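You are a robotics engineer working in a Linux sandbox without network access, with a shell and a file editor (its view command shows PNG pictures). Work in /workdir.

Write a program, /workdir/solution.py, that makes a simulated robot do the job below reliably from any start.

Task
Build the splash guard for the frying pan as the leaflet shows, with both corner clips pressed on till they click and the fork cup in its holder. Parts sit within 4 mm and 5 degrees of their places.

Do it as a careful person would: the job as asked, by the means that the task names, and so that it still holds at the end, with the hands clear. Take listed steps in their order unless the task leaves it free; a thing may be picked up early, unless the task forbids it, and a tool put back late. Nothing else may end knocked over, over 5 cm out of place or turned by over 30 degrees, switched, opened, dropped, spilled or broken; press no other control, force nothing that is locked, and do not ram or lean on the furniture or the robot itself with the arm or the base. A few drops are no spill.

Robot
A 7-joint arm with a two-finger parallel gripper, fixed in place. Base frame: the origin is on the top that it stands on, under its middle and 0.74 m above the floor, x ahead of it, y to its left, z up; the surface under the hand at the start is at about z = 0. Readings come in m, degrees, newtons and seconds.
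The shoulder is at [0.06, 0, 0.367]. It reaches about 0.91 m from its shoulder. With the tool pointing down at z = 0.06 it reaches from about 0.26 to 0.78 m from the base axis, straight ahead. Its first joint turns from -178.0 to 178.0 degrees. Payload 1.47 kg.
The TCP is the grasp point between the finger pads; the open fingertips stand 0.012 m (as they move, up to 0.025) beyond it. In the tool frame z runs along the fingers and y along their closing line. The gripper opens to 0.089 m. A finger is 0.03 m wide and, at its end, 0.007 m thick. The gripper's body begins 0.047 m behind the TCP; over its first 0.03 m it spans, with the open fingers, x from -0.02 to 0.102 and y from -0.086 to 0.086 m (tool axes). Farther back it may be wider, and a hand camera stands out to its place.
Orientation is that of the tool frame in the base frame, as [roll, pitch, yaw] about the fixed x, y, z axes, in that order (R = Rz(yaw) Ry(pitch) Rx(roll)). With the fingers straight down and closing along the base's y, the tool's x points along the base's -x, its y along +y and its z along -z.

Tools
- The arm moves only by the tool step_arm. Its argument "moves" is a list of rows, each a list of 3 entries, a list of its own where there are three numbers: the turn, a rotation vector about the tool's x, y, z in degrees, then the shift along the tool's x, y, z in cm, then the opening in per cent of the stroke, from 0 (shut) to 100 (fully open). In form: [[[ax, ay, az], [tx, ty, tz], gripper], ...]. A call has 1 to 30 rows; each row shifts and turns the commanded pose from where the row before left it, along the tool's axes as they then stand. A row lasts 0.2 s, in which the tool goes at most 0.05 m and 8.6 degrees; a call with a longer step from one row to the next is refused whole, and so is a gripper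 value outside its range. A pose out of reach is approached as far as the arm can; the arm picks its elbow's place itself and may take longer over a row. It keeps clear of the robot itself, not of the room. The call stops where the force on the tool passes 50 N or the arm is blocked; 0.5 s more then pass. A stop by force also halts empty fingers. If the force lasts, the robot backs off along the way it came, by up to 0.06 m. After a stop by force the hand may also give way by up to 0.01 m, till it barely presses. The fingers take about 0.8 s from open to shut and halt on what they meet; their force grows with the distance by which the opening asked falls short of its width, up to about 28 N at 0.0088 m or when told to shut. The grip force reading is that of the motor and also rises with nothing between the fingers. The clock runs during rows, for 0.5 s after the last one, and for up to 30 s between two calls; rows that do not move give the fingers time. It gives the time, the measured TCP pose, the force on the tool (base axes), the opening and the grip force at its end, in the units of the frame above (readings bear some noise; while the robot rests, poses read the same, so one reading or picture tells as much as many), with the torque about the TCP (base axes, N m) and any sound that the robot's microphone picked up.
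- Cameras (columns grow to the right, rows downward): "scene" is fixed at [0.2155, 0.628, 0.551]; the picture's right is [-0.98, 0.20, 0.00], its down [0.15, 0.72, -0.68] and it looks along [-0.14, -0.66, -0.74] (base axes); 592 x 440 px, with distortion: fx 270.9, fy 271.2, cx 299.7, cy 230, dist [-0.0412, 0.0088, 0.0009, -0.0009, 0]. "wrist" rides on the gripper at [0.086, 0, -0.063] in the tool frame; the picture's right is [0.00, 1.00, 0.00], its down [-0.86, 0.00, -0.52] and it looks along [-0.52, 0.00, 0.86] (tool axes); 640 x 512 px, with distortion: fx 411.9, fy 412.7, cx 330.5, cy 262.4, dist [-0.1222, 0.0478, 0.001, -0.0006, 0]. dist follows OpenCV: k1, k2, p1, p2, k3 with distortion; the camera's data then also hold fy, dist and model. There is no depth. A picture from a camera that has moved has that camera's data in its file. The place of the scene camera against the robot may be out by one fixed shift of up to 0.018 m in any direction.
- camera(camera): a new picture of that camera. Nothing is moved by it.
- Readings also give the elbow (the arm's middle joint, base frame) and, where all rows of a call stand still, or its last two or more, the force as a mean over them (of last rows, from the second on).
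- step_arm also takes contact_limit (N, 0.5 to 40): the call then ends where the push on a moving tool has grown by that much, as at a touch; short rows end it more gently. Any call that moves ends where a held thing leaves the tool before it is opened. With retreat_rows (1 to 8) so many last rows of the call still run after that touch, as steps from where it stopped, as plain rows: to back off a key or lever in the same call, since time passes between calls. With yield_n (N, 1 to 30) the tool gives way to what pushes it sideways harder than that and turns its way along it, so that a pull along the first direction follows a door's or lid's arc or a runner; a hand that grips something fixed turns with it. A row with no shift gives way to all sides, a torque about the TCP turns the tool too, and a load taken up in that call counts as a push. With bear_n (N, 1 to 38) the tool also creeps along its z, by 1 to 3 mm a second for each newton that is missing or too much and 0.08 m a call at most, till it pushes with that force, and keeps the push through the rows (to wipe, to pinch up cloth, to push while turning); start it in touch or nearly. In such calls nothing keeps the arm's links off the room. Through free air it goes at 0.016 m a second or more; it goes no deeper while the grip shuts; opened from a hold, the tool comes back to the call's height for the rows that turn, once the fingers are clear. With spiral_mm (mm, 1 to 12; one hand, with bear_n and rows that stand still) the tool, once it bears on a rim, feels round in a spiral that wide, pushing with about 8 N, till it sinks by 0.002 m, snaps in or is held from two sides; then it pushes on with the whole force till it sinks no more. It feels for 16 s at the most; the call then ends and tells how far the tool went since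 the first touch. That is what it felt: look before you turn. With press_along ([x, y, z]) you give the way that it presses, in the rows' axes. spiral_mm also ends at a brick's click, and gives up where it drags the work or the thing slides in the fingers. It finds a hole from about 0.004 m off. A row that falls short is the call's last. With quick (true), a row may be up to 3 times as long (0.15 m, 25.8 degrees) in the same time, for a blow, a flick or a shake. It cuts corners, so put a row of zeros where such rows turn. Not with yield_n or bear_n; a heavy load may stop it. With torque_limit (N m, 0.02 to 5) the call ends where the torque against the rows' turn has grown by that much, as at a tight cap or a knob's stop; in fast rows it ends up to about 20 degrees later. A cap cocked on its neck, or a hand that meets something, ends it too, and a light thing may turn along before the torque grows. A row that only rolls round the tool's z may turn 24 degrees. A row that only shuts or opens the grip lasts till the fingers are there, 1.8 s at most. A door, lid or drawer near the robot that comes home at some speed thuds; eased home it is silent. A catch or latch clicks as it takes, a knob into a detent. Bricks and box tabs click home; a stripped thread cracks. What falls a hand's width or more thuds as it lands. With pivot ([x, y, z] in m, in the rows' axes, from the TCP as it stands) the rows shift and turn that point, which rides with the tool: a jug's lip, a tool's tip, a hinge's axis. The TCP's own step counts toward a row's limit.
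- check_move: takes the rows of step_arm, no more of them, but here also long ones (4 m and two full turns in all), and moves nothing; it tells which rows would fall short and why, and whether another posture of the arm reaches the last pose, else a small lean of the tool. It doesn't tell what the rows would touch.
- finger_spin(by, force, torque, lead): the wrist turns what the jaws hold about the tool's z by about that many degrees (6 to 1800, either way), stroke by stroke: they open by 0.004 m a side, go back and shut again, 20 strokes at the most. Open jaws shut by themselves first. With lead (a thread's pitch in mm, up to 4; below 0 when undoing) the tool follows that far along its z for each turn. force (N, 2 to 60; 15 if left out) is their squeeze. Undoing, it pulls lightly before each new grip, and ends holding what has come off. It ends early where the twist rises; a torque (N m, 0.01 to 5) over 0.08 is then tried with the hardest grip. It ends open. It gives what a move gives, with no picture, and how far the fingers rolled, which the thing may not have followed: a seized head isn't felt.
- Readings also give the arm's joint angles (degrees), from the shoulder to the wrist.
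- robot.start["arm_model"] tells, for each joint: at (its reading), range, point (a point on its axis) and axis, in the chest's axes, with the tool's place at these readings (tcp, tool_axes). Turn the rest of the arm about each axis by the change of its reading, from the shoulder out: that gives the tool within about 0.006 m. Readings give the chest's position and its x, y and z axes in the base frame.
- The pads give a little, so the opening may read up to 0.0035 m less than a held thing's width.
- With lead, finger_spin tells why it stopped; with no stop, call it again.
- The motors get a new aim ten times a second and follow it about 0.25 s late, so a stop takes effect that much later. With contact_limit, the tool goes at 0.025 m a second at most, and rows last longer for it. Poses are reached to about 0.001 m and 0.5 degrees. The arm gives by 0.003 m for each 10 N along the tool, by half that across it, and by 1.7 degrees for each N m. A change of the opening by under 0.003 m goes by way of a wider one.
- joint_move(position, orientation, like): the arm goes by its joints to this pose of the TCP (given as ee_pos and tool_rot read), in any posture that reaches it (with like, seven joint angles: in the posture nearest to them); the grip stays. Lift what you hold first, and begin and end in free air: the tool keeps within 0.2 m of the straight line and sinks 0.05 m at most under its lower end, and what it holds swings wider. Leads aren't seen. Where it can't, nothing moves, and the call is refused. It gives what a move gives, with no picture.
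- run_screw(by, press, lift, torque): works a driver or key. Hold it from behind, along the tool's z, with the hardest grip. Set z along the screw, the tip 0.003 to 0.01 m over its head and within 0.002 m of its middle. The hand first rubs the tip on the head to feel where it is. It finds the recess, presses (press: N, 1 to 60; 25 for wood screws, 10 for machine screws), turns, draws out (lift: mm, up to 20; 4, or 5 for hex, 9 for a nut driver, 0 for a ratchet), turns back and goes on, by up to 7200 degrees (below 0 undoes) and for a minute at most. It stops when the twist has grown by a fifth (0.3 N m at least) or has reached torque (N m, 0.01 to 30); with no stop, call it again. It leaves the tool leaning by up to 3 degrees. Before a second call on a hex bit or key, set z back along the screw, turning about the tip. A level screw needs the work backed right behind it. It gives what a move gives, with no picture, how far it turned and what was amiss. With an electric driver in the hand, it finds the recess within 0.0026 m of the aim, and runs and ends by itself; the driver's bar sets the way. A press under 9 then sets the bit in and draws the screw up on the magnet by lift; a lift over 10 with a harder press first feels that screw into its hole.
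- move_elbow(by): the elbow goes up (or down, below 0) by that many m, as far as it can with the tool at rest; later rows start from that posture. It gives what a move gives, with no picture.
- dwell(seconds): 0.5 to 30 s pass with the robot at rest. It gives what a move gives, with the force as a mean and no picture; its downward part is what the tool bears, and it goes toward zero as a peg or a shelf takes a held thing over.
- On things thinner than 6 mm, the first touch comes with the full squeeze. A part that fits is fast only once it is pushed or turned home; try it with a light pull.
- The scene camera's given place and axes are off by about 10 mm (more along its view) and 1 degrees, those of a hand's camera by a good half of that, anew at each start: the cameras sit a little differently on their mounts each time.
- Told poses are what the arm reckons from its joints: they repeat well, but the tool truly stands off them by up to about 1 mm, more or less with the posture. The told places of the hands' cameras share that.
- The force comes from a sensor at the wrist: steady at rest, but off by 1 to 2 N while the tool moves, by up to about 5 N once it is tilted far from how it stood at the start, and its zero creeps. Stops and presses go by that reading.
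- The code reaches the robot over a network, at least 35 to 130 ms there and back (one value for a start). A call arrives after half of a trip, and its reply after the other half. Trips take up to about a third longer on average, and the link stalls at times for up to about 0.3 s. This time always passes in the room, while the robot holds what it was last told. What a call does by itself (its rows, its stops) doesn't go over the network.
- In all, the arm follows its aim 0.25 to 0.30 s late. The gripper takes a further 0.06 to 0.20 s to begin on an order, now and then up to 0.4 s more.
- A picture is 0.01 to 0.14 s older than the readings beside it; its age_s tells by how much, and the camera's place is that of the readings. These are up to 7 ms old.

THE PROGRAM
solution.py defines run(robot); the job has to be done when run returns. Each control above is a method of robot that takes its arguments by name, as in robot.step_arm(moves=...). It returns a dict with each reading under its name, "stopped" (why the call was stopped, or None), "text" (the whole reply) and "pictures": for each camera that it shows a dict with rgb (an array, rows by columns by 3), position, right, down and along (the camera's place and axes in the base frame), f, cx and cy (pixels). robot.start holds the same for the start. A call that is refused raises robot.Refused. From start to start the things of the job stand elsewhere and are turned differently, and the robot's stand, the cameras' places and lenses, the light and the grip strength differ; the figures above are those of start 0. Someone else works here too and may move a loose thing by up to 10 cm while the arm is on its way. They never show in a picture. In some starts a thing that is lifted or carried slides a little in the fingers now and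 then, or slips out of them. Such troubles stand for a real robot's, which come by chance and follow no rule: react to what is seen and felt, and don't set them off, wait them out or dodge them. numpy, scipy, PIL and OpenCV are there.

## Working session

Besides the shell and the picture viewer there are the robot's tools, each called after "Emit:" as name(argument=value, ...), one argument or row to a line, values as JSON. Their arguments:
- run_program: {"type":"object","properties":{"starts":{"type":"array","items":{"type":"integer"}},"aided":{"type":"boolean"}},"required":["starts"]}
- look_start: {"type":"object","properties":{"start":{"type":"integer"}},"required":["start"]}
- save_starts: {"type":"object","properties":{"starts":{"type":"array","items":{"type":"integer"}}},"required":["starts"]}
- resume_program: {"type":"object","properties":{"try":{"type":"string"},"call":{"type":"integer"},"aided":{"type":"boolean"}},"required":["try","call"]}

Start 0 reads:
clock: 0.0
ee_pos: [0.4433, 0.1321, 0.3399]
tool_rot: [-180.0, -0.1, 179.9]
ft_force: [0.0, 0.0, 0.0]
moment: [0.0, 0.0, 0.0]
gripper_width: 0.0887
grasp_force: 0.0
joint angles: [95.0, -34.8, -63.9, 126.2, -32.2, 73.6, -134.0]
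elbow: [0.12, -0.143, 0.6209]
chest position: [0.0, -0.0002, 0.367]
chest axes: [[1.0, -0.0002, 0.0], [0.0002, 1.0, 0.0], [0.0, 0.0, 1.0]]
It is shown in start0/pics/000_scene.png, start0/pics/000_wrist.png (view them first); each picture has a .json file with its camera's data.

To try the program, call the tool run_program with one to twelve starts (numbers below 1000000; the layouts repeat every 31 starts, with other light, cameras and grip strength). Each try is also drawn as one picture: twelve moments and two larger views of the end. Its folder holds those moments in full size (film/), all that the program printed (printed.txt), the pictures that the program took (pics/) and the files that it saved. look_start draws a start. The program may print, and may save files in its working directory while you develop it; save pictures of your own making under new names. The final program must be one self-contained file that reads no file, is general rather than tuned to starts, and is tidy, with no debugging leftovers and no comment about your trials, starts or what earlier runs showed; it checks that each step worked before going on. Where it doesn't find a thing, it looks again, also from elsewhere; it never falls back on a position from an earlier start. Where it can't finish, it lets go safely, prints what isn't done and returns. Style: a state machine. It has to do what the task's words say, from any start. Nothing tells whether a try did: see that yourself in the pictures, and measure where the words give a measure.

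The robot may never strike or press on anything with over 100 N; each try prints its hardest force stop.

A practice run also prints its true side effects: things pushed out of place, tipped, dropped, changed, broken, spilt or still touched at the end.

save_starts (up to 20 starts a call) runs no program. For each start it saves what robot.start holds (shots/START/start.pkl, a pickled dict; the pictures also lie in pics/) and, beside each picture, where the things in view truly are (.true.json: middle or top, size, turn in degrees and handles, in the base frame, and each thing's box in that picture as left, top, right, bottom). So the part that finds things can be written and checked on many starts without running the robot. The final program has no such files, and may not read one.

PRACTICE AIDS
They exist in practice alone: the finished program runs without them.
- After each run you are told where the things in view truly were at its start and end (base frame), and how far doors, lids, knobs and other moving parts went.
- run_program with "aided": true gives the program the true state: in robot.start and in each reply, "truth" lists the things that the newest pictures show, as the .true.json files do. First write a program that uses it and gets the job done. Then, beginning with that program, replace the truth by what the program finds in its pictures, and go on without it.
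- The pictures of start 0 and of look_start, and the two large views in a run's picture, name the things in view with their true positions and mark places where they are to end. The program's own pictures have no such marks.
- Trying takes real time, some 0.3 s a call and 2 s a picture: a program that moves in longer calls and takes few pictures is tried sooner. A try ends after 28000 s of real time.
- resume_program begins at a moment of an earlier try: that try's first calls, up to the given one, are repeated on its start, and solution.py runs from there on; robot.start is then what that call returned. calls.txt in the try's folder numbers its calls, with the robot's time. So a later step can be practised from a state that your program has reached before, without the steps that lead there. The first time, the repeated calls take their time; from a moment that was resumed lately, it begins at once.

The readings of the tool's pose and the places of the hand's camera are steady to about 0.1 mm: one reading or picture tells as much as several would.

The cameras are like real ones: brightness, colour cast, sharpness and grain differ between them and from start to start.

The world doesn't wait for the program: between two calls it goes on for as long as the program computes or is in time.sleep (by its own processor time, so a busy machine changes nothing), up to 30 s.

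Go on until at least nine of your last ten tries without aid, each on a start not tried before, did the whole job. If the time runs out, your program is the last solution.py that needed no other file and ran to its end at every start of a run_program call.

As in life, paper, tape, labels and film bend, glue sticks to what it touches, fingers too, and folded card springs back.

```bash
cd /workdir; ls -laR . | head -50; cat start0/pics/*.json; nproc; free -g; python3 -c "import cv2, scipy, numpy; print(cv2.__version__, scipy.__version__, numpy.__version__)"
```

```text
.:
total 16
drwxr-xr-x  4 agent agent 4096 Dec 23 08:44 .
drwxr-xr-x 22 root  root  4096 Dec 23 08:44 ..
drwxr-xr-x  2 agent agent 4096 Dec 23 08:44 pics
drwxr-xr-x  3 agent agent 4096 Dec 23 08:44 start0

./pics:
total 8
drwxr-xr-x 2 agent agent 4096 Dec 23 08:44 .
drwxr-xr-x 4 agent agent 4096 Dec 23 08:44 ..

./start0:
total 12
drwxr-xr-x 3 agent agent 4096 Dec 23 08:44 .
drwxr-xr-x 4 agent agent 4096 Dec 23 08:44 ..
drwxr-xr-x 2 agent agent 4096 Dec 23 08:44 pics

./start0/pics:
total 736
drwxr-xr-x 2 agent agent   4096 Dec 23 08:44 .
drwxr-xr-x 3 agent agent   4096 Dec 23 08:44 ..
-rw-r--r-- 1 agent agent    272 Jan  1  1970 000_scene.json
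-rw-r--r-- 1 agent agent 316978 Jan  1  1970 000_scene.png
-rw-r--r-- 1 agent agent    272 Jan  1  1970 000_wrist.json
-rw-r--r-- 1 agent agent 416693 Jan  1  1970 000_wrist.png
{"position": [0.2155, 0.628, 0.551], "right": [-0.9796, 0.2007, 0.0], "down": [0.1477, 0.721, -0.677], "along": [-0.1359, -0.6632, -0.736], "f": 270.9, "cx": 299.7, "cy": 230.0, "fy": 271.2, "dist": [-0.0412, 0.0088, 0.0009, -0.0009, 0], "model": "radial", "age_s": 0.097}{"position": [0.356, 0.1319, 0.4033], "right": [0.0021, 1.0, 0.0006], "down": [0.8563, -0.002, 0.5165], "along": [0.5165, -0.0005, -0.8563], "f": 411.9, "cx": 330.5, "cy": 262.4, "fy": 412.7, "dist": [-0.1222, 0.0478, 0.001, -0.0006, 0], "model": "radial", "age_s": 0.054}2
               total        used        free      shared  buff/cache   available
Mem:               3           0           3           0           0           3
Swap:              0           0           0
4.12.0 1.16.1 2.3.5
```

View /workdir/start0/pics/000_scene.png

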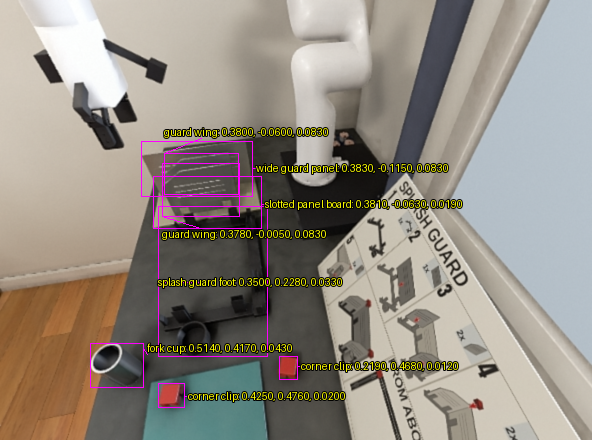

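View /workdir/start0/pics/000_wrist.png

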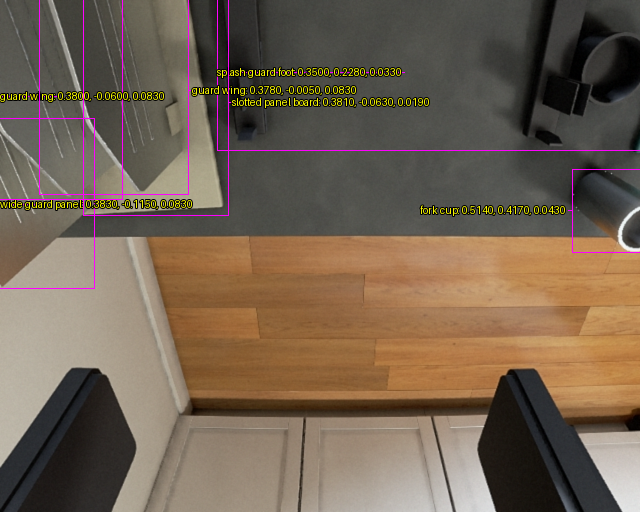

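Emit:
save_starts(
  starts=[0,1,2,3,4,5,6,7,8,9,10,11,12,13,14,15,16,17,18,19],
)

```text
shots/0: start.pkl, pics/000_scene.true.json, pics/000_wrist.true.json
shots/1: start.pkl, pics/000_scene.true.json, pics/000_wrist.true.json
shots/2: start.pkl, pics/000_scene.true.json, pics/000_wrist.true.json
shots/3: start.pkl, pics/000_scene.true.json, pics/000_wrist.true.json
shots/4: start.pkl, pics/000_scene.true.json, pics/000_wrist.true.json
shots/5: start.pkl, pics/000_scene.true.json, pics/000_wrist.true.json
shots/6: start.pkl, pics/000_scene.true.json, pics/000_wrist.true.json
shots/7: start.pkl, pics/000_scene.true.json, pics/000_wrist.true.json
shots/8: start.pkl, pics/000_scene.true.json, pics/000_wrist.true.json
shots/9: start.pkl, pics/000_scene.true.json, pics/000_wrist.true.json
shots/10: start.pkl, pics/000_scene.true.json, pics/000_wrist.true.json
shots/11: start.pkl, pics/000_scene.true.json, pics/000_wrist.true.json
shots/12: start.pkl, pics/000_scene.true.json, pics/000_wrist.true.json
shots/13: start.pkl, pics/000_scene.true.json, pics/000_wrist.true.json
shots/14: start.pkl, pics/000_scene.true.json, pics/000_wrist.true.json
shots/15: start.pkl, pics/000_scene.true.json, pics/000_wrist.true.json
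shots/16: start.pkl, pics/000_scene.true.json, pics/000_wrist.true.json
shots/17: start.pkl, pics/000_scene.true.json, pics/000_wrist.true.json
shots/18: start.pkl, pics/000_scene.true.json, pics/000_wrist.true.json
shots/19: start.pkl, pics/000_scene.true.json, pics/000_wrist.true.json
```

Emit:
look_start(
  start=1,
)

```text
clock: 0.0
ee_pos: [0.3139, 0.3347, 0.313]
tool_rot: [180.0, 0.0, 179.9]
ft_force: [0.0, 0.0, 0.0]
moment: [0.0, 0.0, 0.0]
gripper_width: 0.0887
grasp_force: 0.1
joint angles: [46.5, -8.5, 6.1, 128.5, 1.0, 60.0, -127.9]
elbow: [0.0622, 0.0101, 0.665]
chest position: [-0.0002, 0.0001, 0.367]
chest axes: [[1.0, -0.0002, 0.0], [0.0002, 1.0, 0.0], [0.0, 0.0, 1.0]]
pictures: runs/002_start1/pics/000_scene.png, runs/002_start1/pics/000_wrist.png
```

Emit:
save_starts(
  starts=[20,21,22,23,24,25,26,27,28,29,30],
)

```text
shots/20: start.pkl, pics/000_scene.true.json, pics/000_wrist.true.json
shots/21: start.pkl, pics/000_scene.true.json, pics/000_wrist.true.json
shots/22: start.pkl, pics/000_scene.true.json, pics/000_wrist.true.json
shots/23: start.pkl, pics/000_scene.true.json, pics/000_wrist.true.json
shots/24: start.pkl, pics/000_scene.true.json, pics/000_wrist.true.json
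shots/25: start.pkl, pics/000_scene.true.json, pics/000_wrist.true.json
shots/26: start.pkl, pics/000_scene.true.json, pics/000_wrist.true.json
shots/27: start.pkl, pics/000_scene.true.json, pics/000_wrist.true.json
shots/28: start.pkl, pics/000_scene.true.json, pics/000_wrist.true.json
shots/29: start.pkl, pics/000_scene.true.json, pics/000_wrist.true.json
shots/30: start.pkl, pics/000_scene.true.json, pics/000_wrist.true.json
```

```bash
cd /workdir; ls -R shots/0; cat shots/0/pics/000_scene.true.json; echo; cat shots/0/pics/000_wrist.true.json; python3 -c "
import pickle
d=pickle.load(open('shots/0/start.pkl','rb'))
for k,v in d.items():
    if k=='pictures':
        for c,p in v.items():
            print(c,{kk:(vv if kk!='rgb' else vv.shape) for kk,vv in p.items()})
    else: print(k,repr(v))
"
```

```text
shots/0:
pics
start.pkl

shots/0/pics:
000_scene.json
000_scene.png
000_scene.true.json
000_wrist.json
000_wrist.png
000_wrist.true.json
{"time_s": 0.0, "things": [{"name": "splash guard foot", "centre": [0.35, 0.228, 0.033], "size": [0.361, 0.212, 0.066], "yaw": 90.0, "tilt": 0, "foot_top_z": [0.0, 0.066], "box": [158, 206, 267, 356]}, {"name": "wide guard panel", "centre": [0.383, -0.115, 0.083], "size": [0.29, 0.003, 0.15], "yaw": 2.0, "tilt": 2, "foot_top_z": [0.008, 0.158], "box": [141, 141, 252, 196]}, {"name": "guard wing", "centre": [0.38, -0.06, 0.083], "size": [0.188, 0.003, 0.15], "yaw": -178.0, "tilt": 2, "foot_top_z": [0.008, 0.158], "box": [164, 153, 238, 194]}, {"name": "guard wing", "centre": [0.378, -0.005, 0.083], "size": [0.188, 0.003, 0.15], "yaw": -178.0, "tilt": 2, "foot_top_z": [0.008, 0.158], "box": [162, 163, 239, 216]}, {"name": "fork cup", "centre": [0.514, 0.417, 0.043], "size": [0.048, 0.048, 0.085], "yaw": -136.0, "tilt": 0, "foot_top_z":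 [0.0, 0.085], "box": [90, 343, 143, 387]}, {"name": "corner clip", "centre": [0.425, 0.476, 0.02], "size": [0.03, 0.03, 0.024], "yaw": 83.0, "tilt": 0, "foot_top_z": [0.008, 0.032], "box": [158, 383, 184, 407]}, {"name": "corner clip", "centre": [0.219, 0.468, 0.012], "size": [0.03, 0.03, 0.024], "yaw": -19.0, "tilt": 0, "foot_top_z": [0.0, 0.024], "box": [279, 356, 297, 379]}, {"name": "slotted panel board", "centre": [0.381, -0.063, 0.019], "size": [0.17, 0.31, 0.038], "yaw": 92.0, "tilt": 0, "foot_top_z": [0.0, 0.038], "box": [153, 176, 261, 228]}]}
{"time_s": 0.0, "things": [{"name": "splash guard foot", "centre": [0.35, 0.228, 0.033], "size": [0.361, 0.212, 0.066], "yaw": 90.0, "tilt": 0, "foot_top_z": [0.0, 0.066], "box": [217, -11, 653, 150]}, {"name": "wide guard panel", "centre": [0.383, -0.115, 0.083], "size": [0.29, 0.003, 0.15], "yaw": 2.0, "tilt": 2, "foot_top_z": [0.008, 0.158], "box": [-7, 118, 94, 288]}, {"name": "guard wing", "centre": [0.38, -0.06, 0.083], "size": [0.188, 0.003, 0.15], "yaw": -178.0, "tilt": 2, "foot_top_z": [0.008, 0.158], "box": [-7, -7, 122, 199]}, {"name": "guard wing", "centre": [0.378, -0.005, 0.083], "size": [0.188, 0.003, 0.15], "yaw": -178.0, "tilt": 2, "foot_top_z": [0.008, 0.158], "box": [39, -10, 188, 194]}, {"name": "fork cup", "centre": [0.514, 0.417, 0.043], "size": [0.048, 0.048, 0.085], "yaw": -136.0, "tilt": 0, "foot_top_z": [0.0, 0.085], "box": [572, 169, 667, 252]}, {"name": "corner clip", "centre": [0.425, 0.476, 0.02], "size": [0.03, 0.03, 0.024], "yaw": 83.0, "tilt": 0, "foot_top_z": [0.008, 0.032]}, {"name": "corner clip", "centre": [0.219, 0.468, 0.012], "size": [0.03, 0.03, 0.024], "yaw": -19.0, "tilt": 0, "foot_top_z": [0.0, 0.024]}, {"name": "slotted panel board", "centre": [0.381, -0.063, 0.019], "size": [0.17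, 0.31, 0.038], "yaw": 92.0, "tilt": 0, "foot_top_z": [0.0, 0.038], "box": [83, -11, 228, 215]}]}stopped None
text 'clock: 0.0\nee_pos: [0.4433, 0.1321, 0.3399]\ntool_rot: [-180.0, -0.1, 179.9]\nft_force: [0.0, 0.0, 0.0]\nmoment: [0.0, 0.0, 0.0]\ngripper_width: 0.0887\ngrasp_force: 0.0\njoint angles: [95.0, -34.8, -63.9, 126.2, -32.2, 73.6, -134.0]\nelbow: [0.12, -0.143, 0.6209]\nchest position: [0.0, -0.0002, 0.367]\nchest axes: [[1.0, -0.0002, 0.0], [0.0002, 1.0, 0.0], [0.0, 0.0, 1.0]]'
clock 0.0
ee_pos [0.4433, 0.1321, 0.3399]
tool_rot [-180.0, -0.1, 179.9]
ft_force [0.0, 0.0, 0.0]
moment [0.0, 0.0, 0.0]
gripper_width 0.0887
grasp_force 0.0
joint angles [95.0, -34.8, -63.9, 126.2, -32.2, 73.6, -134.0]
elbow [0.12, -0.143, 0.6209]
chest position [0.0, -0.0002, 0.367]
chest axes [[1.0, -0.0002, 0.0], [0.0002, 1.0, 0.0], [0.0, 0.0, 1.0]]
scene {'position': array([0.2155, 0.628 , 0.551 ]), 'right': array([-0.9796,  0.2007,  0.    ]), 'down': array([ 0.1477,  0.721 , -0.677 ]), 'along': array([-0.1359, -0.6632, -0.736 ]), 'f': 270.9, 'cx': 299.7, 'cy': 230.0, 'fy': 271.2, 'dist': array([-0.0412,  0.0088,  0.0009, -0.0009,  0.    ]), 'model': 'radial', 'age_s': 0.097, 'rgb': (440, 592, 3)}
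wrist {'position': array([0.356 , 0.1319, 0.4033]), 'right': array([2.1e-03, 1.0e+00, 6.0e-04]), 'down': array([ 0.8563, -0.002 ,  0.5165]), 'along': array([ 5.165e-01, -5.000e-04, -8.563e-01]), 'f': 411.9, 'cx': 330.5, 'cy': 262.4, 'fy': 412.7, 'dist': array([-0.1222,  0.0478,  0.001 , -0.0006,  0.    ]), 'model': 'radial', 'age_s': 0.054, 'rgb': (512, 640, 3)}
arm_model {'at': [95.03, -34.76, -63.89, 126.23, -32.18, 73.6, -134.0], 'range': [[-175.0, 175.0], [-116.0, 118.0], [-175.0, 175.0], [-3.0, 181.0], [-175.0, 175.0], [-95.0, 178.0], [-175.0, 175.0]], 'point': [[0.06, 0.0, 0.0], [0.06, 0.0, 0.0], [0.0746, -0.1664, 0.2408], [0.1199, -0.1434, 0.2539], [0.3908, 0.0775, 0.2198], [0.3908, 0.0775, 0.2198], [0.4435, 0.1321, 0.1227]], 'axis': [[0.0, 0.0, 1.0], [-0.9961, -0.0877, 0.0], [0.05, -0.5679, 0.8216], [-0.503, 0.6963, 0.5119], [0.6664, 0.6897, -0.2833], [-0.7189, 0.6952, 0.0014], [-0.0017, 0.0002, -1.0]], 'slides': [False, False, False, False, False, False, False], 'tcp': [0.4433, 0.1321, -0.0271], 'tool_axes': [[-1.0, 0.0008, 0.0017], [0.0008, 1.0, 0.0002], [-0.0017, 0.0002, -1.0]]}
```

View /workdir/runs/002_start1/pics/000_scene.png

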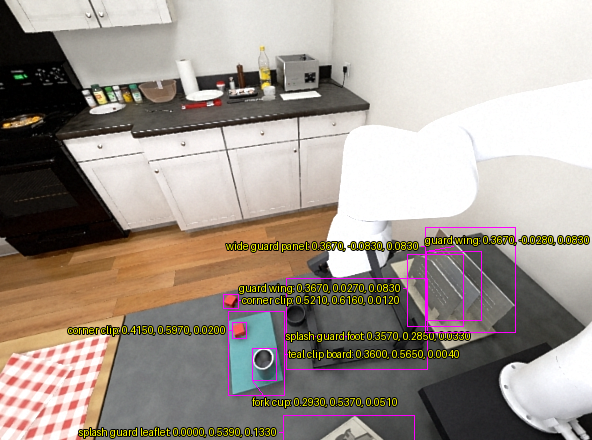

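View /workdir/runs/002_start1/pics/000_wrist.png

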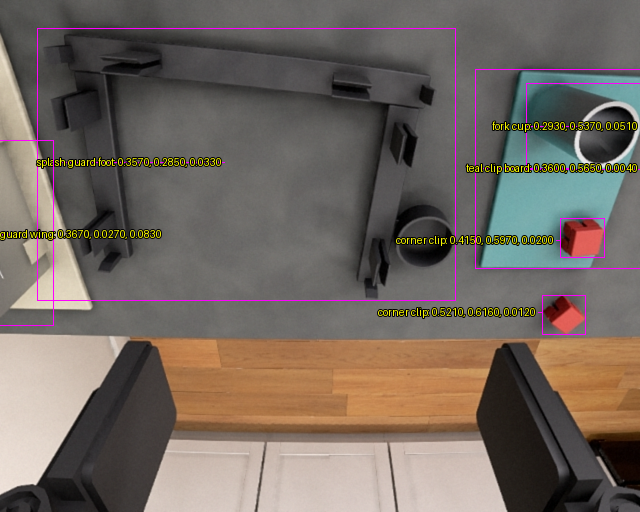

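```bash
cd /workdir; cat > tab.py <<'E'
import json,pickle,numpy as np,cv2
for s in range(31):
    d=pickle.load(open(f'shots/{s}/start.pkl','rb'))
    T={}
    for c in ('scene','wrist'):
        for t in json.load(open(f'shots/{s}/pics/000_{c}.true.json'))['things']:
            T[(t['name'],tuple(t['centre']))]=t
    print('--',s,'ee',d['ee_pos'],d['tool_rot'],'cam',d['pictures']['scene']['position'],d['pictures']['scene']['rgb'].shape,d['pictures']['wrist']['rgb'].shape, d['pictures']['wrist']['f'])
    for k,t in T.items():
        print('   ',t['name'][:20],t['centre'],t['size'],t['yaw'],t['tilt'])
E
python3 tab.py > tab.txt; head -120 tab.txt
python3 - <<'E'
import pickle,numpy as np,cv2
for c in ('scene','wrist'):
  for part in range(2):
    ims=[]
    for s in range(part*16,part*16+16):
        if s>30: ims.append(np.zeros((360,480,3),np.uint8));continue
        d=pickle.load(open(f'/workdir/shots/{s}/start.pkl','rb'))
        im=cv2.resize(d['pictures'][c]['rgb'][:,:,::-1],(480,360),interpolation=cv2.INTER_AREA).copy()
        cv2.putText(im,str(s),(5,25),0,0.9,(0,0,255),2)
        ims.append(im)
    cv2.imwrite(f'/workdir/pics/sheet_{c}{part}.png',np.vstack([np.hstack(ims[i:i+4]) for i in range(0,16,4)]))
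E
```

```text
-- 0 ee [0.4433, 0.1321, 0.3399] [-180.0, -0.1, 179.9] cam [0.2155 0.628  0.551 ] (440, 592, 3) (512, 640, 3) 411.9
    splash guard foot [0.35, 0.228, 0.033] [0.361, 0.212, 0.066] 90.0 0
    wide guard panel [0.383, -0.115, 0.083] [0.29, 0.003, 0.15] 2.0 2
    guard wing [0.38, -0.06, 0.083] [0.188, 0.003, 0.15] -178.0 2
    guard wing [0.378, -0.005, 0.083] [0.188, 0.003, 0.15] -178.0 2
    fork cup [0.514, 0.417, 0.043] [0.048, 0.048, 0.085] -136.0 0
    corner clip [0.425, 0.476, 0.02] [0.03, 0.03, 0.024] 83.0 0
    corner clip [0.219, 0.468, 0.012] [0.03, 0.03, 0.024] -19.0 0
    slotted panel board [0.381, -0.063, 0.019] [0.17, 0.31, 0.038] 92.0 0
-- 1 ee [0.3139, 0.3347, 0.313] [180.0, 0.0, 179.9] cam [0.0734 0.4932 0.7129] (440, 592, 3) (512, 640, 3) 411.9
    splash guard foot [0.357, 0.285, 0.033] [0.361, 0.212, 0.066] 84.0 0
    wide guard panel [0.367, -0.083, 0.083] [0.29, 0.003, 0.15] 0.0 2
    guard wing [0.367, -0.028, 0.083] [0.188, 0.003, 0.15] 180.0 2
    guard wing [0.367, 0.027, 0.083] [0.188, 0.003, 0.15] 180.0 2
    fork cup [0.293, 0.537, 0.051] [0.048, 0.048, 0.085] -56.0 0
    corner clip [0.521, 0.616, 0.012] [0.03, 0.03, 0.024] 144.0 0
    corner clip [0.415, 0.597, 0.02] [0.03, 0.03, 0.024] 97.0 0
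    teal clip board [0.36, 0.565, 0.004] [0.13, 0.2, 0.008] 90.0 0
    splash guard leaflet [0.0, 0.539, 0.133] [0.42, 0.193, 0.265] 103.0 0
-- 2 ee [0.4003, 0.344, 0.2473] [180.0, 0.0, -180.0] cam [0.2202 0.4891 0.5441] (440, 592, 3) (512, 640, 3) 411.9
    splash guard foot [0.312, 0.227, 0.033] [0.361, 0.212, 0.066] 80.0 0
    wide guard panel [0.299, -0.129, 0.083] [0.29, 0.003, 0.15] -3.0 2
    guard wing [0.301, -0.074, 0.083] [0.188, 0.003, 0.15] 177.0 2
    guard wing [0.304, -0.019, 0.083] [0.188, 0.003, 0.15] 177.0 2
    fork cup [0.192, 0.587, 0.043] [0.048, 0.048, 0.085] -41.0 0
    corner clip [0.34, 0.632, 0.012] [0.03, 0.03, 0.024] -160.0 0
    corner clip [0.43, 0.669, 0.012] [0.03, 0.03, 0.024] 155.0 0
    teal clip board [0.337, 0.516, 0.004] [0.13, 0.2, 0.008] 91.0 0
-- 3 ee [0.4564, 0.0754, 0.2892] [180.0, 0.0, 179.9] cam [0.3904 0.4885 0.7058] (440, 592, 3) (512, 640, 3) 411.9
    splash guard foot [0.264, 0.189, 0.033] [0.361, 0.212, 0.066] 92.0 0
    wide guard panel [0.274, -0.183, 0.083] [0.29, 0.003, 0.15] 3.0 2
    guard wing [0.271, -0.128, 0.083] [0.188, 0.003, 0.15] -177.0 2
    guard wing [0.269, -0.073, 0.083] [0.188, 0.003, 0.15] -177.0 2
    fork cup [0.427, 0.48, 0.043] [0.048, 0.048, 0.085] 38.0 0
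    corner clip [0.105, 0.367, 0.012] [0.03, 0.03, 0.024] -148.0 0
    corner clip [0.412, 0.373, 0.012] [0.03, 0.03, 0.024] 107.0 0
    slotted panel board [0.271, -0.131, 0.019] [0.17, 0.31, 0.038] 93.0 0
-- 4 ee [0.4115, 0.2117, 0.3229] [-180.0, -0.1, 179.8] cam [0.0681 0.6341 0.5526] (440, 592, 3) (512, 640, 3) 411.9
    splash guard foot [0.367, 0.282, 0.033] [0.361, 0.212, 0.066] 92.0 0
    wide guard panel [0.344, -0.08, 0.083] [0.29, 0.003, 0.15] -5.0 2
    guard wing [0.349, -0.026, 0.083] [0.188, 0.003, 0.15] 175.0 2
    guard wing [0.354, 0.029, 0.083] [0.188, 0.003, 0.15] 175.0 2
    fork cup [0.286, 0.578, 0.051] [0.048, 0.048, 0.085] -12.0 0
    corner clip [0.36, 0.726, 0.012] [0.03, 0.03, 0.024] -10.0 0
    corner clip [0.516, 0.413, 0.012] [0.03, 0.03, 0.024] 77.0 0
    slotted panel board [0.348, -0.028, 0.019] [0.17, 0.31, 0.038] 85.0 0
-- 5 ee [0.441, 0.3016, 0.3142] [179.9, 0.0, 180.0] cam [0.0643 0.4968 0.7057] (440, 592, 3) (512, 640, 3) 411.9
    splash guard foot [0.296, 0.322, 0.033] [0.361, 0.212, 0.066] 91.0 0
    wide guard panel [0.323, -0.032, 0.083] [0.29, 0.003, 0.15] 3.0 2
    guard wing [0.32, 0.023, 0.083] [0.188, 0.003, 0.15] -177.0 2
    guard wing [0.316, 0.078, 0.083] [0.188, 0.003, 0.15] -177.0 2
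    fork cup [0.385, 0.608, 0.051] [0.048, 0.048, 0.085] -130.0 0
    corner clip [0.163, 0.638, 0.012] [0.03, 0.03, 0.024] 111.0 0
    corner clip [0.471, 0.462, 0.012] [0.03, 0.03, 0.024] -121.0 0
    slotted panel board [0.32, 0.02, 0.019] [0.17, 0.31, 0.038] 93.0 0
    teal clip board [0.324, 0.603, 0.004] [0.13, 0.2, 0.008] 91.0 0
-- 6 ee [0.5217, 0.1149, 0.2512] [-180.0, 0.0, 180.0] cam [0.2232 0.6356 0.5458] (440, 592, 3) (512, 640, 3) 411.9
    splash guard foot [0.248, 0.272, 0.033] [0.361, 0.212, 0.066] -85.0 0
    wide guard panel [0.304, -0.091, 0.083] [0.29, 0.003, 0.15] -2.0 2
    guard wing [0.306, -0.036, 0.083] [0.188, 0.003, 0.15] 178.0 2
    guard wing [0.308, 0.019, 0.083] [0.188, 0.003, 0.15] 178.0 2
    fork cup [0.137, 0.676, 0.043] [0.048, 0.048, 0.085] -89.0 0
    corner clip [0.324, 0.766, 0.012] [0.03, 0.03, 0.024] 18.0 0
    corner clip [0.45, 0.374, 0.012] [0.03, 0.03, 0.024] -25.0 0
    slotted panel board [0.306, -0.039, 0.019] [0.17, 0.31, 0.038] 88.0 0
-- 7 ee [0.2093, 0.4497, 0.3164] [-180.0, 0.0, -180.0] cam [0.3956 0.4964 0.5427] (440, 592, 3) (512, 640, 3) 411.9
    splash guard foot [0.296, 0.332, 0.033] [0.361, 0.212, 0.066] 89.0 0
    wide guard panel [0.345, -0.045, 0.083] [0.29, 0.003, 0.15] 8.0 2
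    guard wing [0.337, 0.009, 0.083] [0.188, 0.003, 0.15] -172.0 2
    guard wing [0.33, 0.064, 0.083] [0.188, 0.003, 0.15] -172.0 2
    fork cup [0.347, 0.734, 0.043] [0.048, 0.048, 0.085] -38.0 0
    corner clip [0.455, 0.352, 0.012] [0.03, 0.03, 0.024] -86.0 0
    corner clip [0.446, 0.548, 0.012] [0.03, 0.03, 0.024] 139.0 0
    teal clip board [0.294, 0.604, 0.004] [0.13, 0.2, 0.008] 88.0 0
    splash guard leaflet [-0.066, 0.543, 0.133] [0.42, 0.193, 0.265] 99.0 0
-- 8 ee [0.1093, 0.4132, 0.2521] [179.9, 0.0, -180.0] cam [0.2167 0.6336 0.5468] (440, 592, 3) (512, 640, 3) 411.9
    splash guard foot [0.347, 0.269, 0.033] [0.361, 0.212, 0.066] 85.0 0
    wide guard panel [0.369, -0.081, 0.083] [0.29, 0.003, 0.15] -1.0 2
    guard wing [0.369, -0.026, 0.083] [0.188, 0.003, 0.15] 179.0 2
    guard wing [0.37, 0.029, 0.083] [0.188, 0.003, 0.15] 179.0 2
    fork cup [0.301, 0.567, 0.051] [0.048, 0.048, 0.085] 4.0 0
    corner clip [0.433, 0.52, 0.02] [0.03, 0.03, 0.024] 80.0 0
    corner clip [0.511, 0.289, 0.012] [0.03, 0.03, 0.024] 1.0 0
    splash guard leaflet [0.011, 0.548, 0.133] [0.42, 0.193, 0.265] 73.0 0
    teal clip board [0.38, 0.555, 0.004] [0.13, 0.2, 0.008] 87.0 0
-- 9 ee [0.4515, 0.1011, 0.276] [180.0, 0.0, -179.8] cam [0.0577 0.6311 0.7093] (440, 592, 3) (512, 640, 3) 411.9
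    splash guard foot [0.338, 0.283, 0.033] [0.361, 0.212, 0.066] 88.0 0
    wide guard panel [0.32, -0.076, 0.083] [0.29, 0.003, 0.15] 6.0 2
    guard wing [0.314, -0.021, 0.083] [0.188, 0.003, 0.15] -174.0 2
    guard wing [0.309, 0.034, 0.083] [0.188, 0.003, 0.15] -174.0 2
    fork cup [0.334, 0.535, 0.051] [0.048, 0.048, 0.085] 10.0 0
    corner clip [0.48, 0.505, 0.012] [0.03, 0.03, 0.024] -34.0 0
    corner clip [0.169, 0.497, 0.012] [0.03, 0.03, 0.024] 36.0 0
    slotted panel board [0.315, -0.023, 0.019] [0.17, 0.31, 0.038] 96.0 0
-- 10 ee [0.4282, 0.0813, 0.351] [-179.8, 0.0, 179.9] cam [0.0588 0.634  0.7078] (440, 592, 3) (512, 640, 3) 411.9
    splash guard foot [0.3, 0.328, 0.033] [0.361, 0.212, 0.066] 90.0 0
    wide guard panel [0.309, -0.047, 0.083] [0.29, 0.003, 0.15] -7.0 2
    guard wing [0.315, 0.008, 0.083] [0.188, 0.003, 0.15] 173.0 2
    guard wing [0.321, 0.063, 0.083] [0.188, 0.003, 0.15] 173.0 2
    fork cup [0.19, 0.74, 0.043] [0.048, 0.048, 0.085] 137.0 0
    corner clip [0.463, 0.425, 0.012] [0.03, 0.03, 0.024] 47.0 0
    corner clip [0.478, 0.5, 0.012] [0.03, 0.03, 0.024] -92.0 0
    slotted panel board [0.315, 0.006, 0.019] [0.17, 0.31, 0.038] 83.0 0
-- 11 ee [0.116, 0.4703, 0.284] [-180.0, 0.0, -180.0] cam [0.225  0.4875 0.5451] (440, 592, 3) (512, 640, 3) 411.9
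    splash guard foot [0.355, 0.229, 0.033] [0.361, 0.212, 0.066] -1.0 0
    wide guard panel [0.355, -0.105, 0.083] [0.29, 0.003, 0.15] -12.0 2
    guard wing [0.366, -0.051, 0.083] [0.188, 0.003, 0.15] 168.0 2
    guard wing [0.377, 0.003, 0.083] [0.188, 0.003, 0.15] 168.0 2
    fork cup [0.436, 0.628, 0.043] [0.048, 0.048, 0.085] 127.0 0
    corner clip [0.394, 0.451, 0.02] [0.03, 0.03, 0.024] 73.0 0
    corner clip [0.518, 0.44, 0.012] [0.03, 0.03, 0.024] -104.0 0
    splash guard leaflet [0.017, 0.484, 0.133] [0.42, 0.193, 0.265] 88.0 0
    teal clip board [0.346, 0.492, 0.004] [0.13, 0.2, 0.008] 80.0 0
-- 12 ee [0.4424, 0.2988, 0.3062] [-180.0, 0.0, 179.9] cam [0.0641 0.4942 0.706 ] (440, 592, 3) (512, 640, 3) 411.9
    splash guard foot [0.308, 0.264, 0.033] [0.361, 0.212, 0.066] 89.0 0
    wide guard panel [0.325, -0.084, 0.083] [0.29, 0.003, 0.15] 1.0 2
    guard wing [0.324, -0.029, 0.083] [0.188, 0.003, 0.15] -179.0 2
    guard wing [0.323, 0.026, 0.083] [0.188, 0.003, 0.15] -179.0 2
    fork cup [0.233, 0.766, 0.043] [0.048, 0.048, 0.085] -85.0 0
    corner clip [0.464, 0.282, 0.012] [0.03, 0.03, 0.024] -175.0 0
```

View /workdir/pics/sheet_scene0.png

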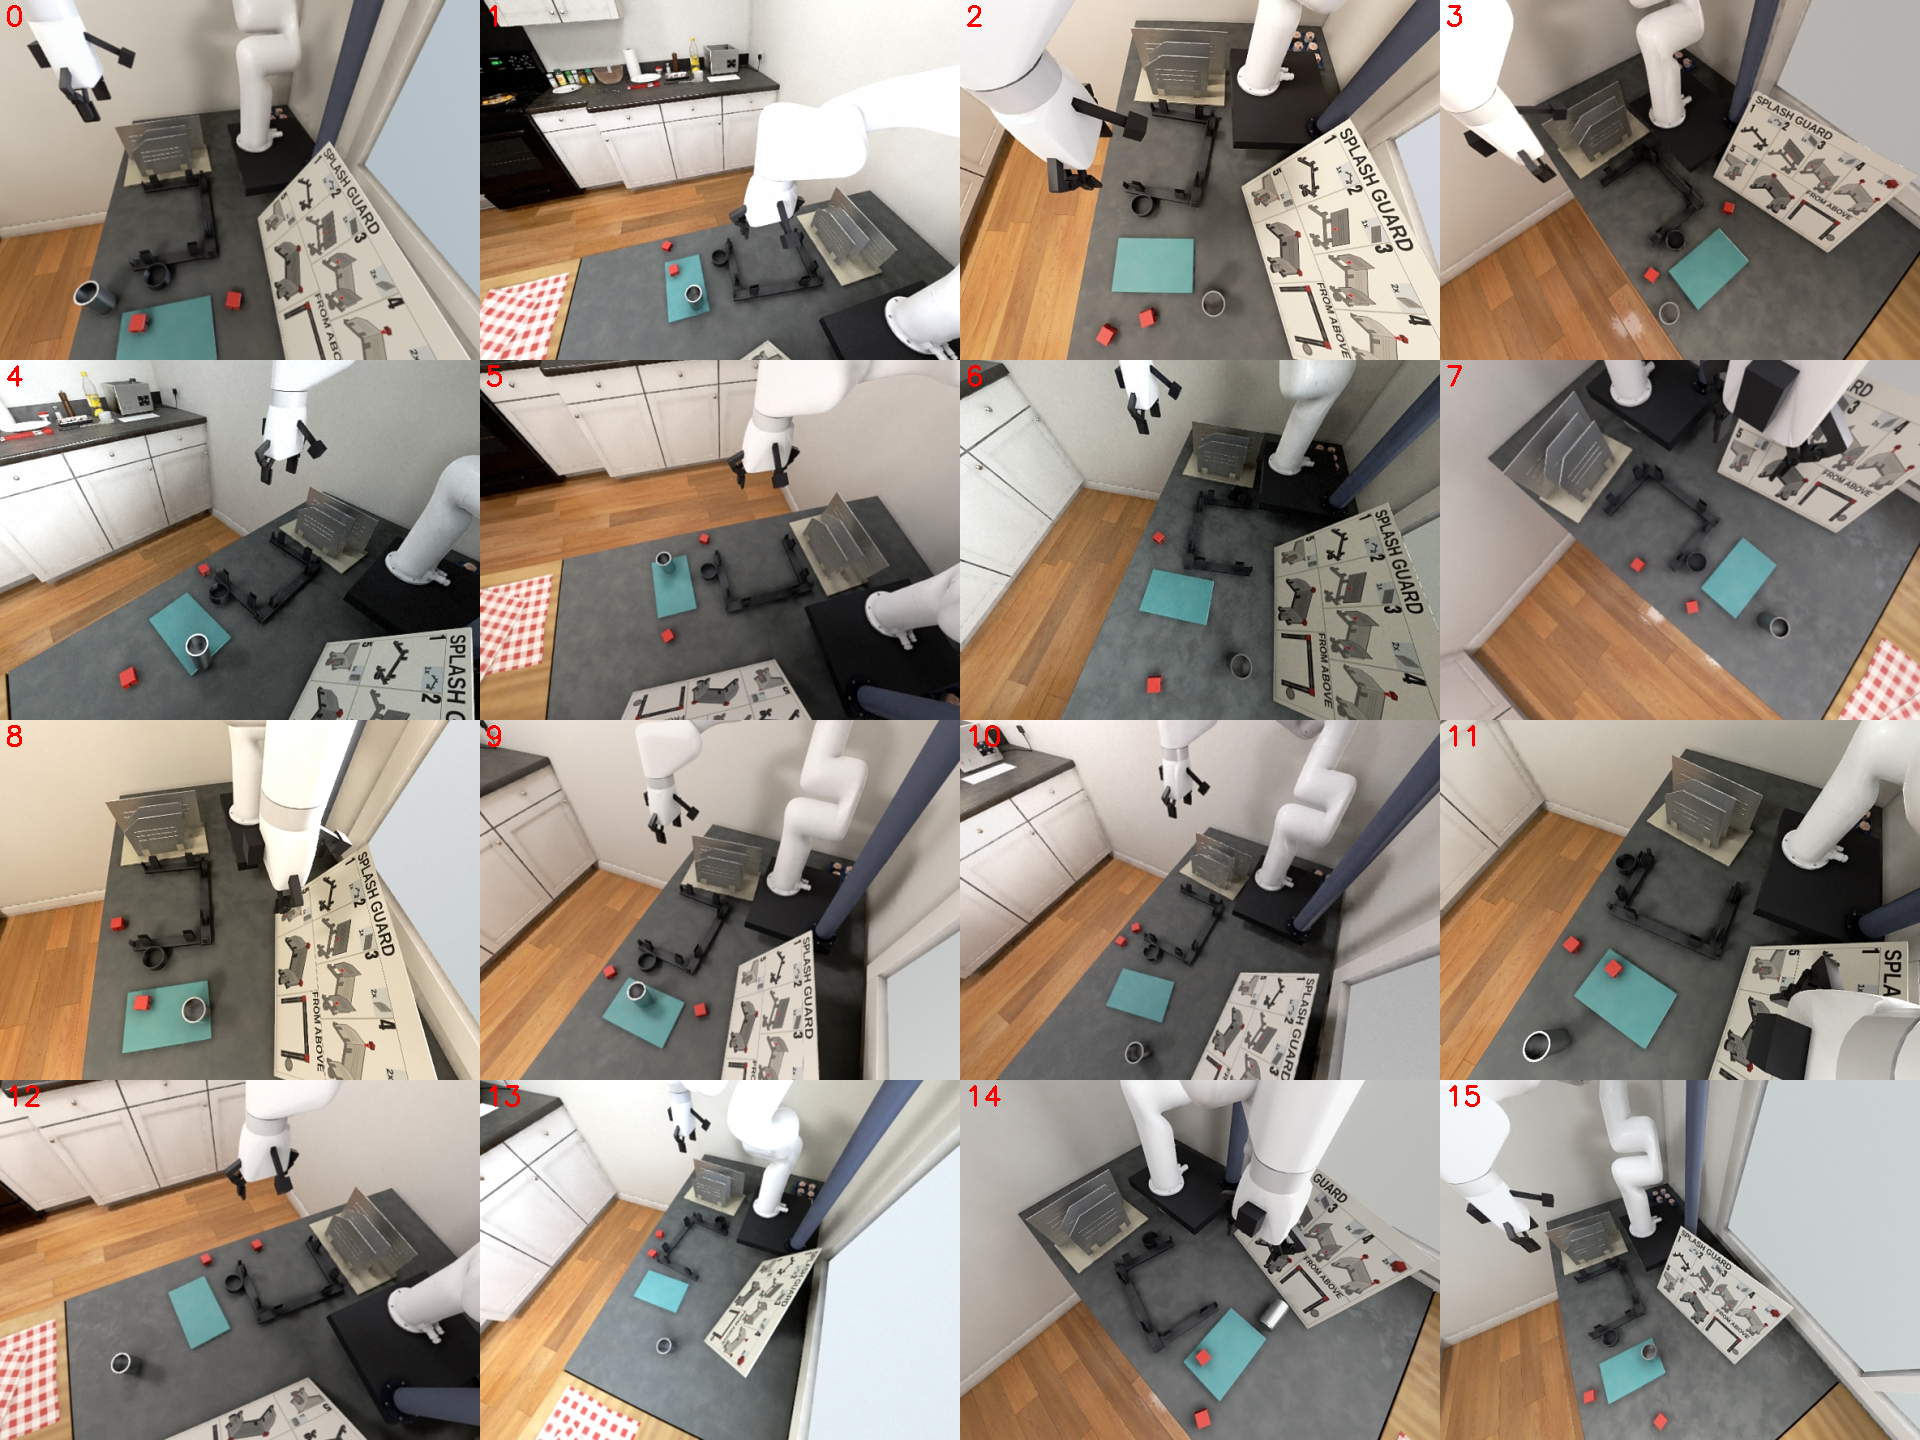

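View /workdir/pics/sheet_scene1.png

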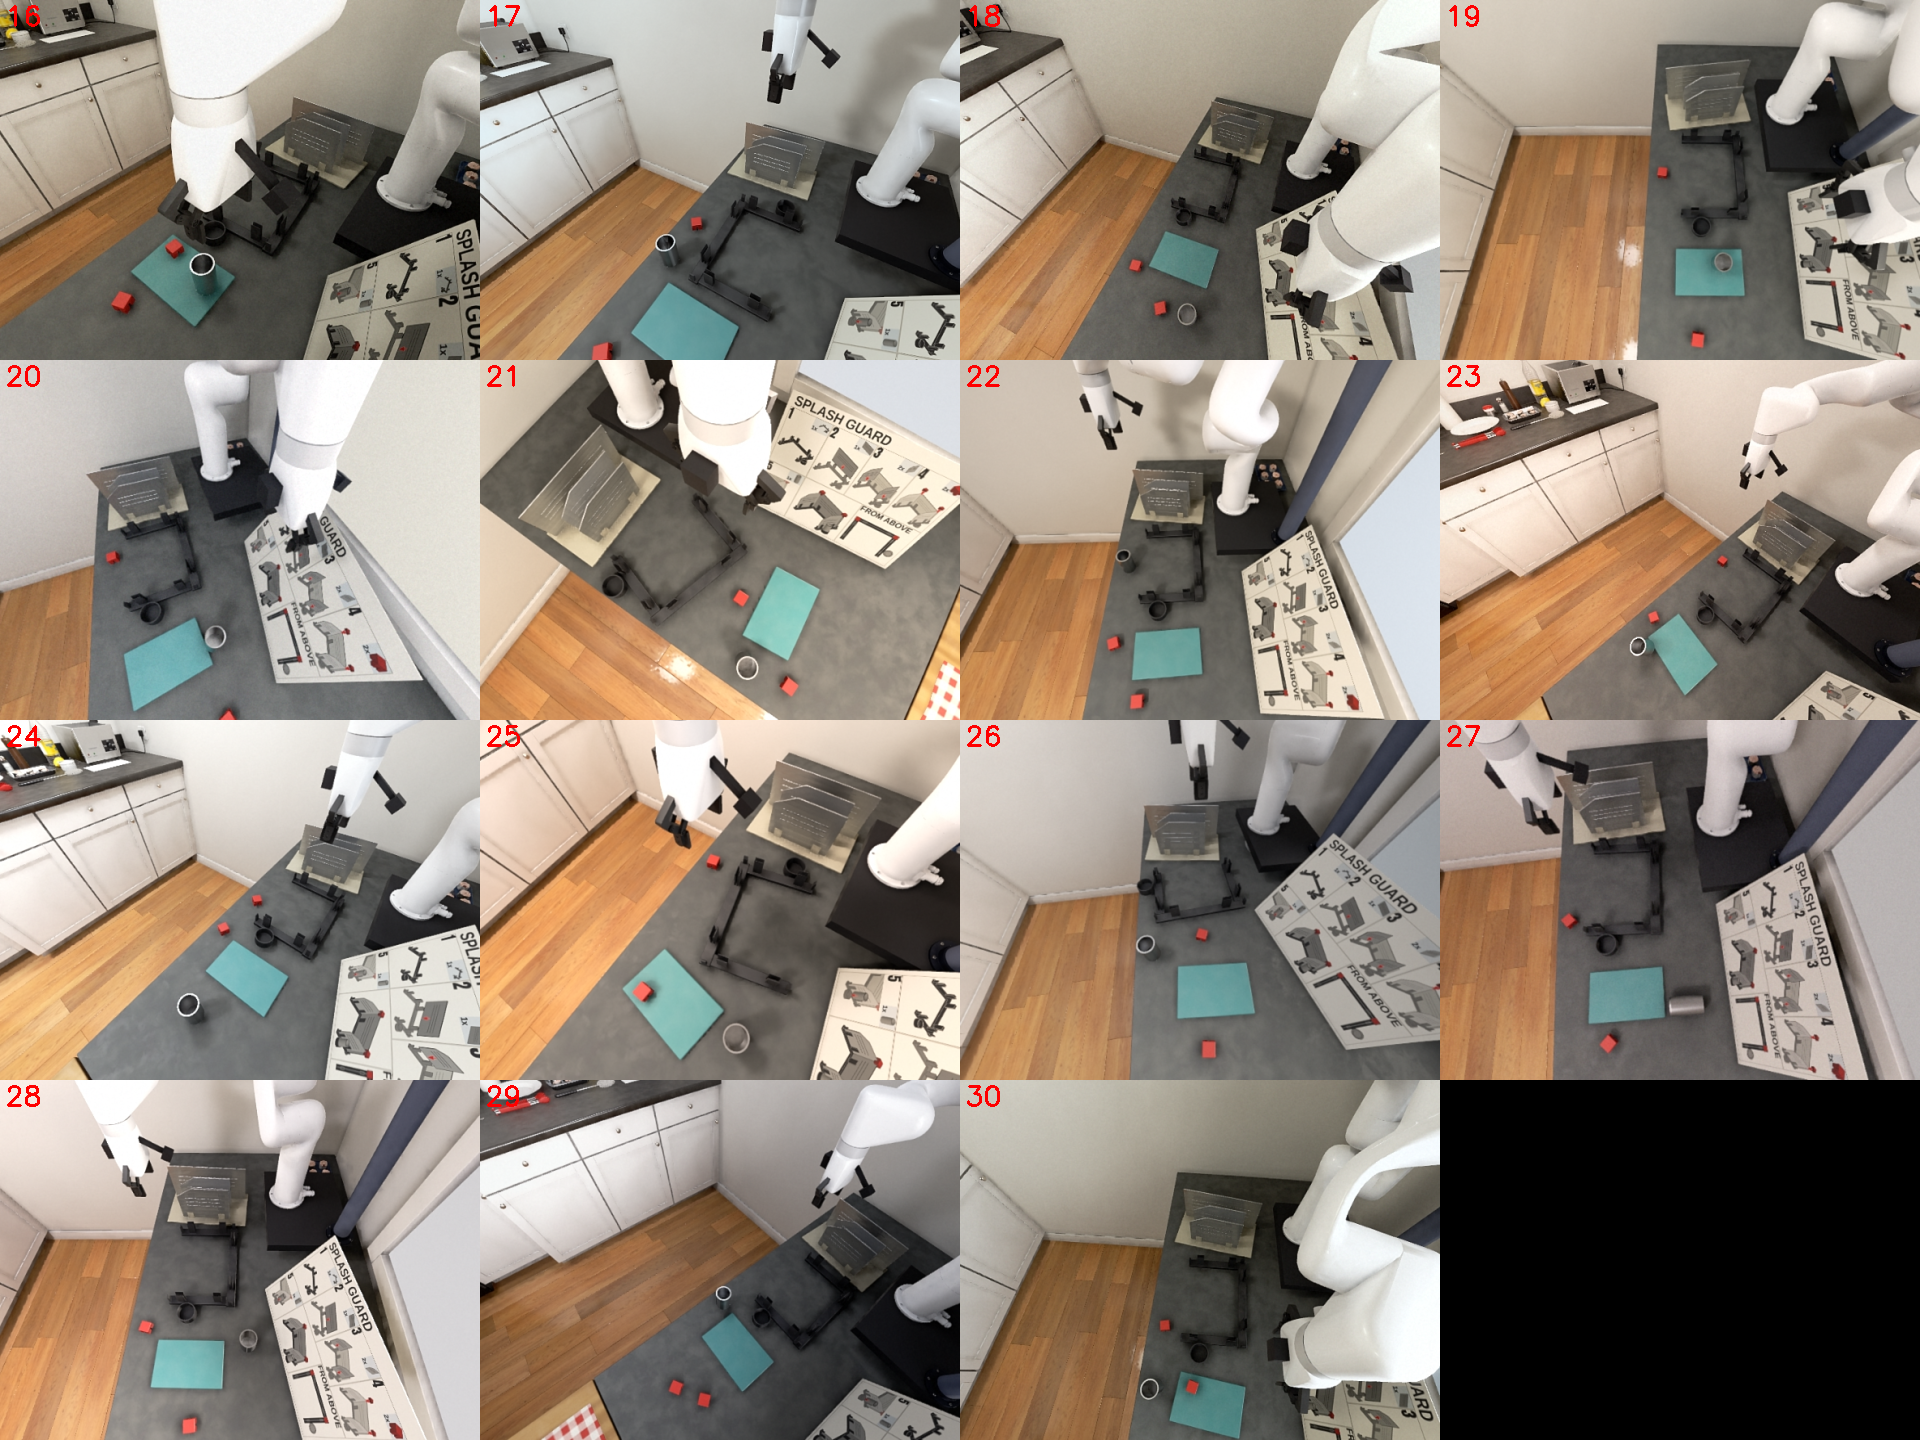

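```bash
cd /workdir; python3 - <<'E'
import json,pickle
for s in range(31):
    T={}
    for c in ('scene','wrist'):
        for t in json.load(open(f'shots/{s}/pics/000_{c}.true.json'))['things']:
            T[(t['name'],tuple(t['centre']))]=t
    o=f'{s:2d} '
    for k,t in T.items():
        n={'splash guard foot':'F','wide guard panel':'P','fork cup':'U','corner clip':'c','splash guard leaflet':'L'}.get(t['name'])
        if t['name']=='guard wing':
            if abs(t['size'][0]-.188)>.001 or t['tilt']!=2 : o+=' WING?'+str(t)
        elif t['name'] not in('teal clip board','slotted panel board') and n is None: o+=' ??'+str(t)
        if n: o+=f"{n}({t['centre'][0]*1000:.0f},{t['centre'][1]*1000:.0f}"+(f",{t['centre'][2]*1000:.0f}" if n in 'Uc' else '')+f" y{t['yaw']:.0f}"+(f" T{t['tilt']}" if t['tilt']>2 else '')+') '
    print(o)
E
```

```text
 0 F(350,228 y90) P(383,-115 y2) U(514,417,43 y-136) c(425,476,20 y83) c(219,468,12 y-19) 
 1 F(357,285 y84) P(367,-83 y0) U(293,537,51 y-56) c(521,616,12 y144) c(415,597,20 y97) L(0,539 y103) 
 2 F(312,227 y80) P(299,-129 y-3) U(192,587,43 y-41) c(340,632,12 y-160) c(430,669,12 y155) 
 3 F(264,189 y92) P(274,-183 y3) U(427,480,43 y38) c(105,367,12 y-148) c(412,373,12 y107) 
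 4 F(367,282 y92) P(344,-80 y-5) U(286,578,51 y-12) c(360,726,12 y-10) c(516,413,12 y77) 
 5 F(296,322 y91) P(323,-32 y3) U(385,608,51 y-130) c(163,638,12 y111) c(471,462,12 y-121) 
 6 F(248,272 y-85) P(304,-91 y-2) U(137,676,43 y-89) c(324,766,12 y18) c(450,374,12 y-25) 
 7 F(296,332 y89) P(345,-45 y8) U(347,734,43 y-38) c(455,352,12 y-86) c(446,548,12 y139) L(-66,543 y99) 
 8 F(347,269 y85) P(369,-81 y-1) U(301,567,51 y4) c(433,520,20 y80) c(511,289,12 y1) L(11,548 y73) 
 9 F(338,283 y88) P(320,-76 y6) U(334,535,51 y10) c(480,505,12 y-34) c(169,497,12 y36) 
10 F(300,328 y90) P(309,-47 y-7) U(190,740,43 y137) c(463,425,12 y47) c(478,500,12 y-92) 
11 F(355,229 y-1) P(355,-105 y-12) U(436,628,43 y127) c(394,451,20 y73) c(518,440,12 y-104) L(17,484 y88) 
12 F(308,264 y89) P(325,-84 y1) U(233,766,43 y-85) c(464,282,12 y-175) c(477,469,12 y-173) 
13 F(325,233 y-99) P(351,-133 y-6) U(235,691,43 y-40) c(492,368,12 y164) c(515,259,12 y-160) 
14 F(310,227 y-104) P(329,-139 y2) U(161,548,24 y-90 T90) c(375,476,20 y83) c(471,564,12 y-28) L(-37,473 y73) 
15 F(317,232 y90) P(315,-129 y-2) U(247,508,51 y36) c(300,687,12 y-158) c(474,523,12 y-101) 
16 F(360,176 y96) P(348,-187 y-4) U(309,438,51 y160) c(428,422,20 y86) c(415,571,12 y112) L(-21,437 y102) 
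17 F(330,281 y-88) P(396,-92 y2) U(507,440,43 y70) c(508,312,12 y39) c(491,679,12 y135) 
18 F(392,170 y93) P(361,-191 y-3) U(290,602,43 y130) c(501,535,12 y99) c(373,614,12 y125) L(9,439 y108) 
19 F(300,228 y90) P(317,-136 y9) U(292,484,51 y31) c(469,197,12 y-6) c(357,678,12 y83) L(-41,475 y88) 
20 F(350,278 y90) P(363,-75 y-1) U(245,560,46 y19 T11) c(499,194,12 y5) c(269,724,12 y-71) L(2,515 y79) 
21 F(352,298 y-17) P(323,-13 y0) U(453,592,43 y-133) c(328,502,12 y90) c(440,711,12 y176) L(-32,575 y95) 
22 F(298,235 y91) P(319,-134 y-7) U(458,218,43 y46) c(375,629,12 y3) c(464,482,12 y20) 
23 F(306,279 y90) P(326,-63 y-3) U(408,646,46 y156 T12) c(467,564,12 y-110) c(452,217,12 y4) 
24 F(347,184 y89) P(374,-187 y6) U(414,620,43 y26) c(503,210,12 y48) c(519,383,12 y65) 
25 F(277,230 y-78) P(305,-128 y1) U(193,510,43 y178) c(471,172,12 y12) c(408,547,20 y86) 
26 F(386,216 y3) P(378,-85 y-9) U(516,427,43 y169) c(362,392,12 y156) c(385,674,12 y171) 
27 F(364,169 y85) P(378,-181 y3) U(220,500,24 y87 T90) c(529,231,12 y37) c(423,563,12 y43) 
28 F(346,263 y89) P(355,-83 y-4) U(200,502,43 y135) c(349,708,12 y97) c(512,459,12 y-11) 
29 F(301,232 y90) P(327,-125 y-3) U(466,447,43 y-132) c(346,714,12 y-148) c(272,669,12 y-51) 
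30 F(350,278 y90) P(351,-88 y-9) U(515,532,43 y176) c(405,521,20 y75) c(511,353,12 y101) L(-8,525 y93) 
```

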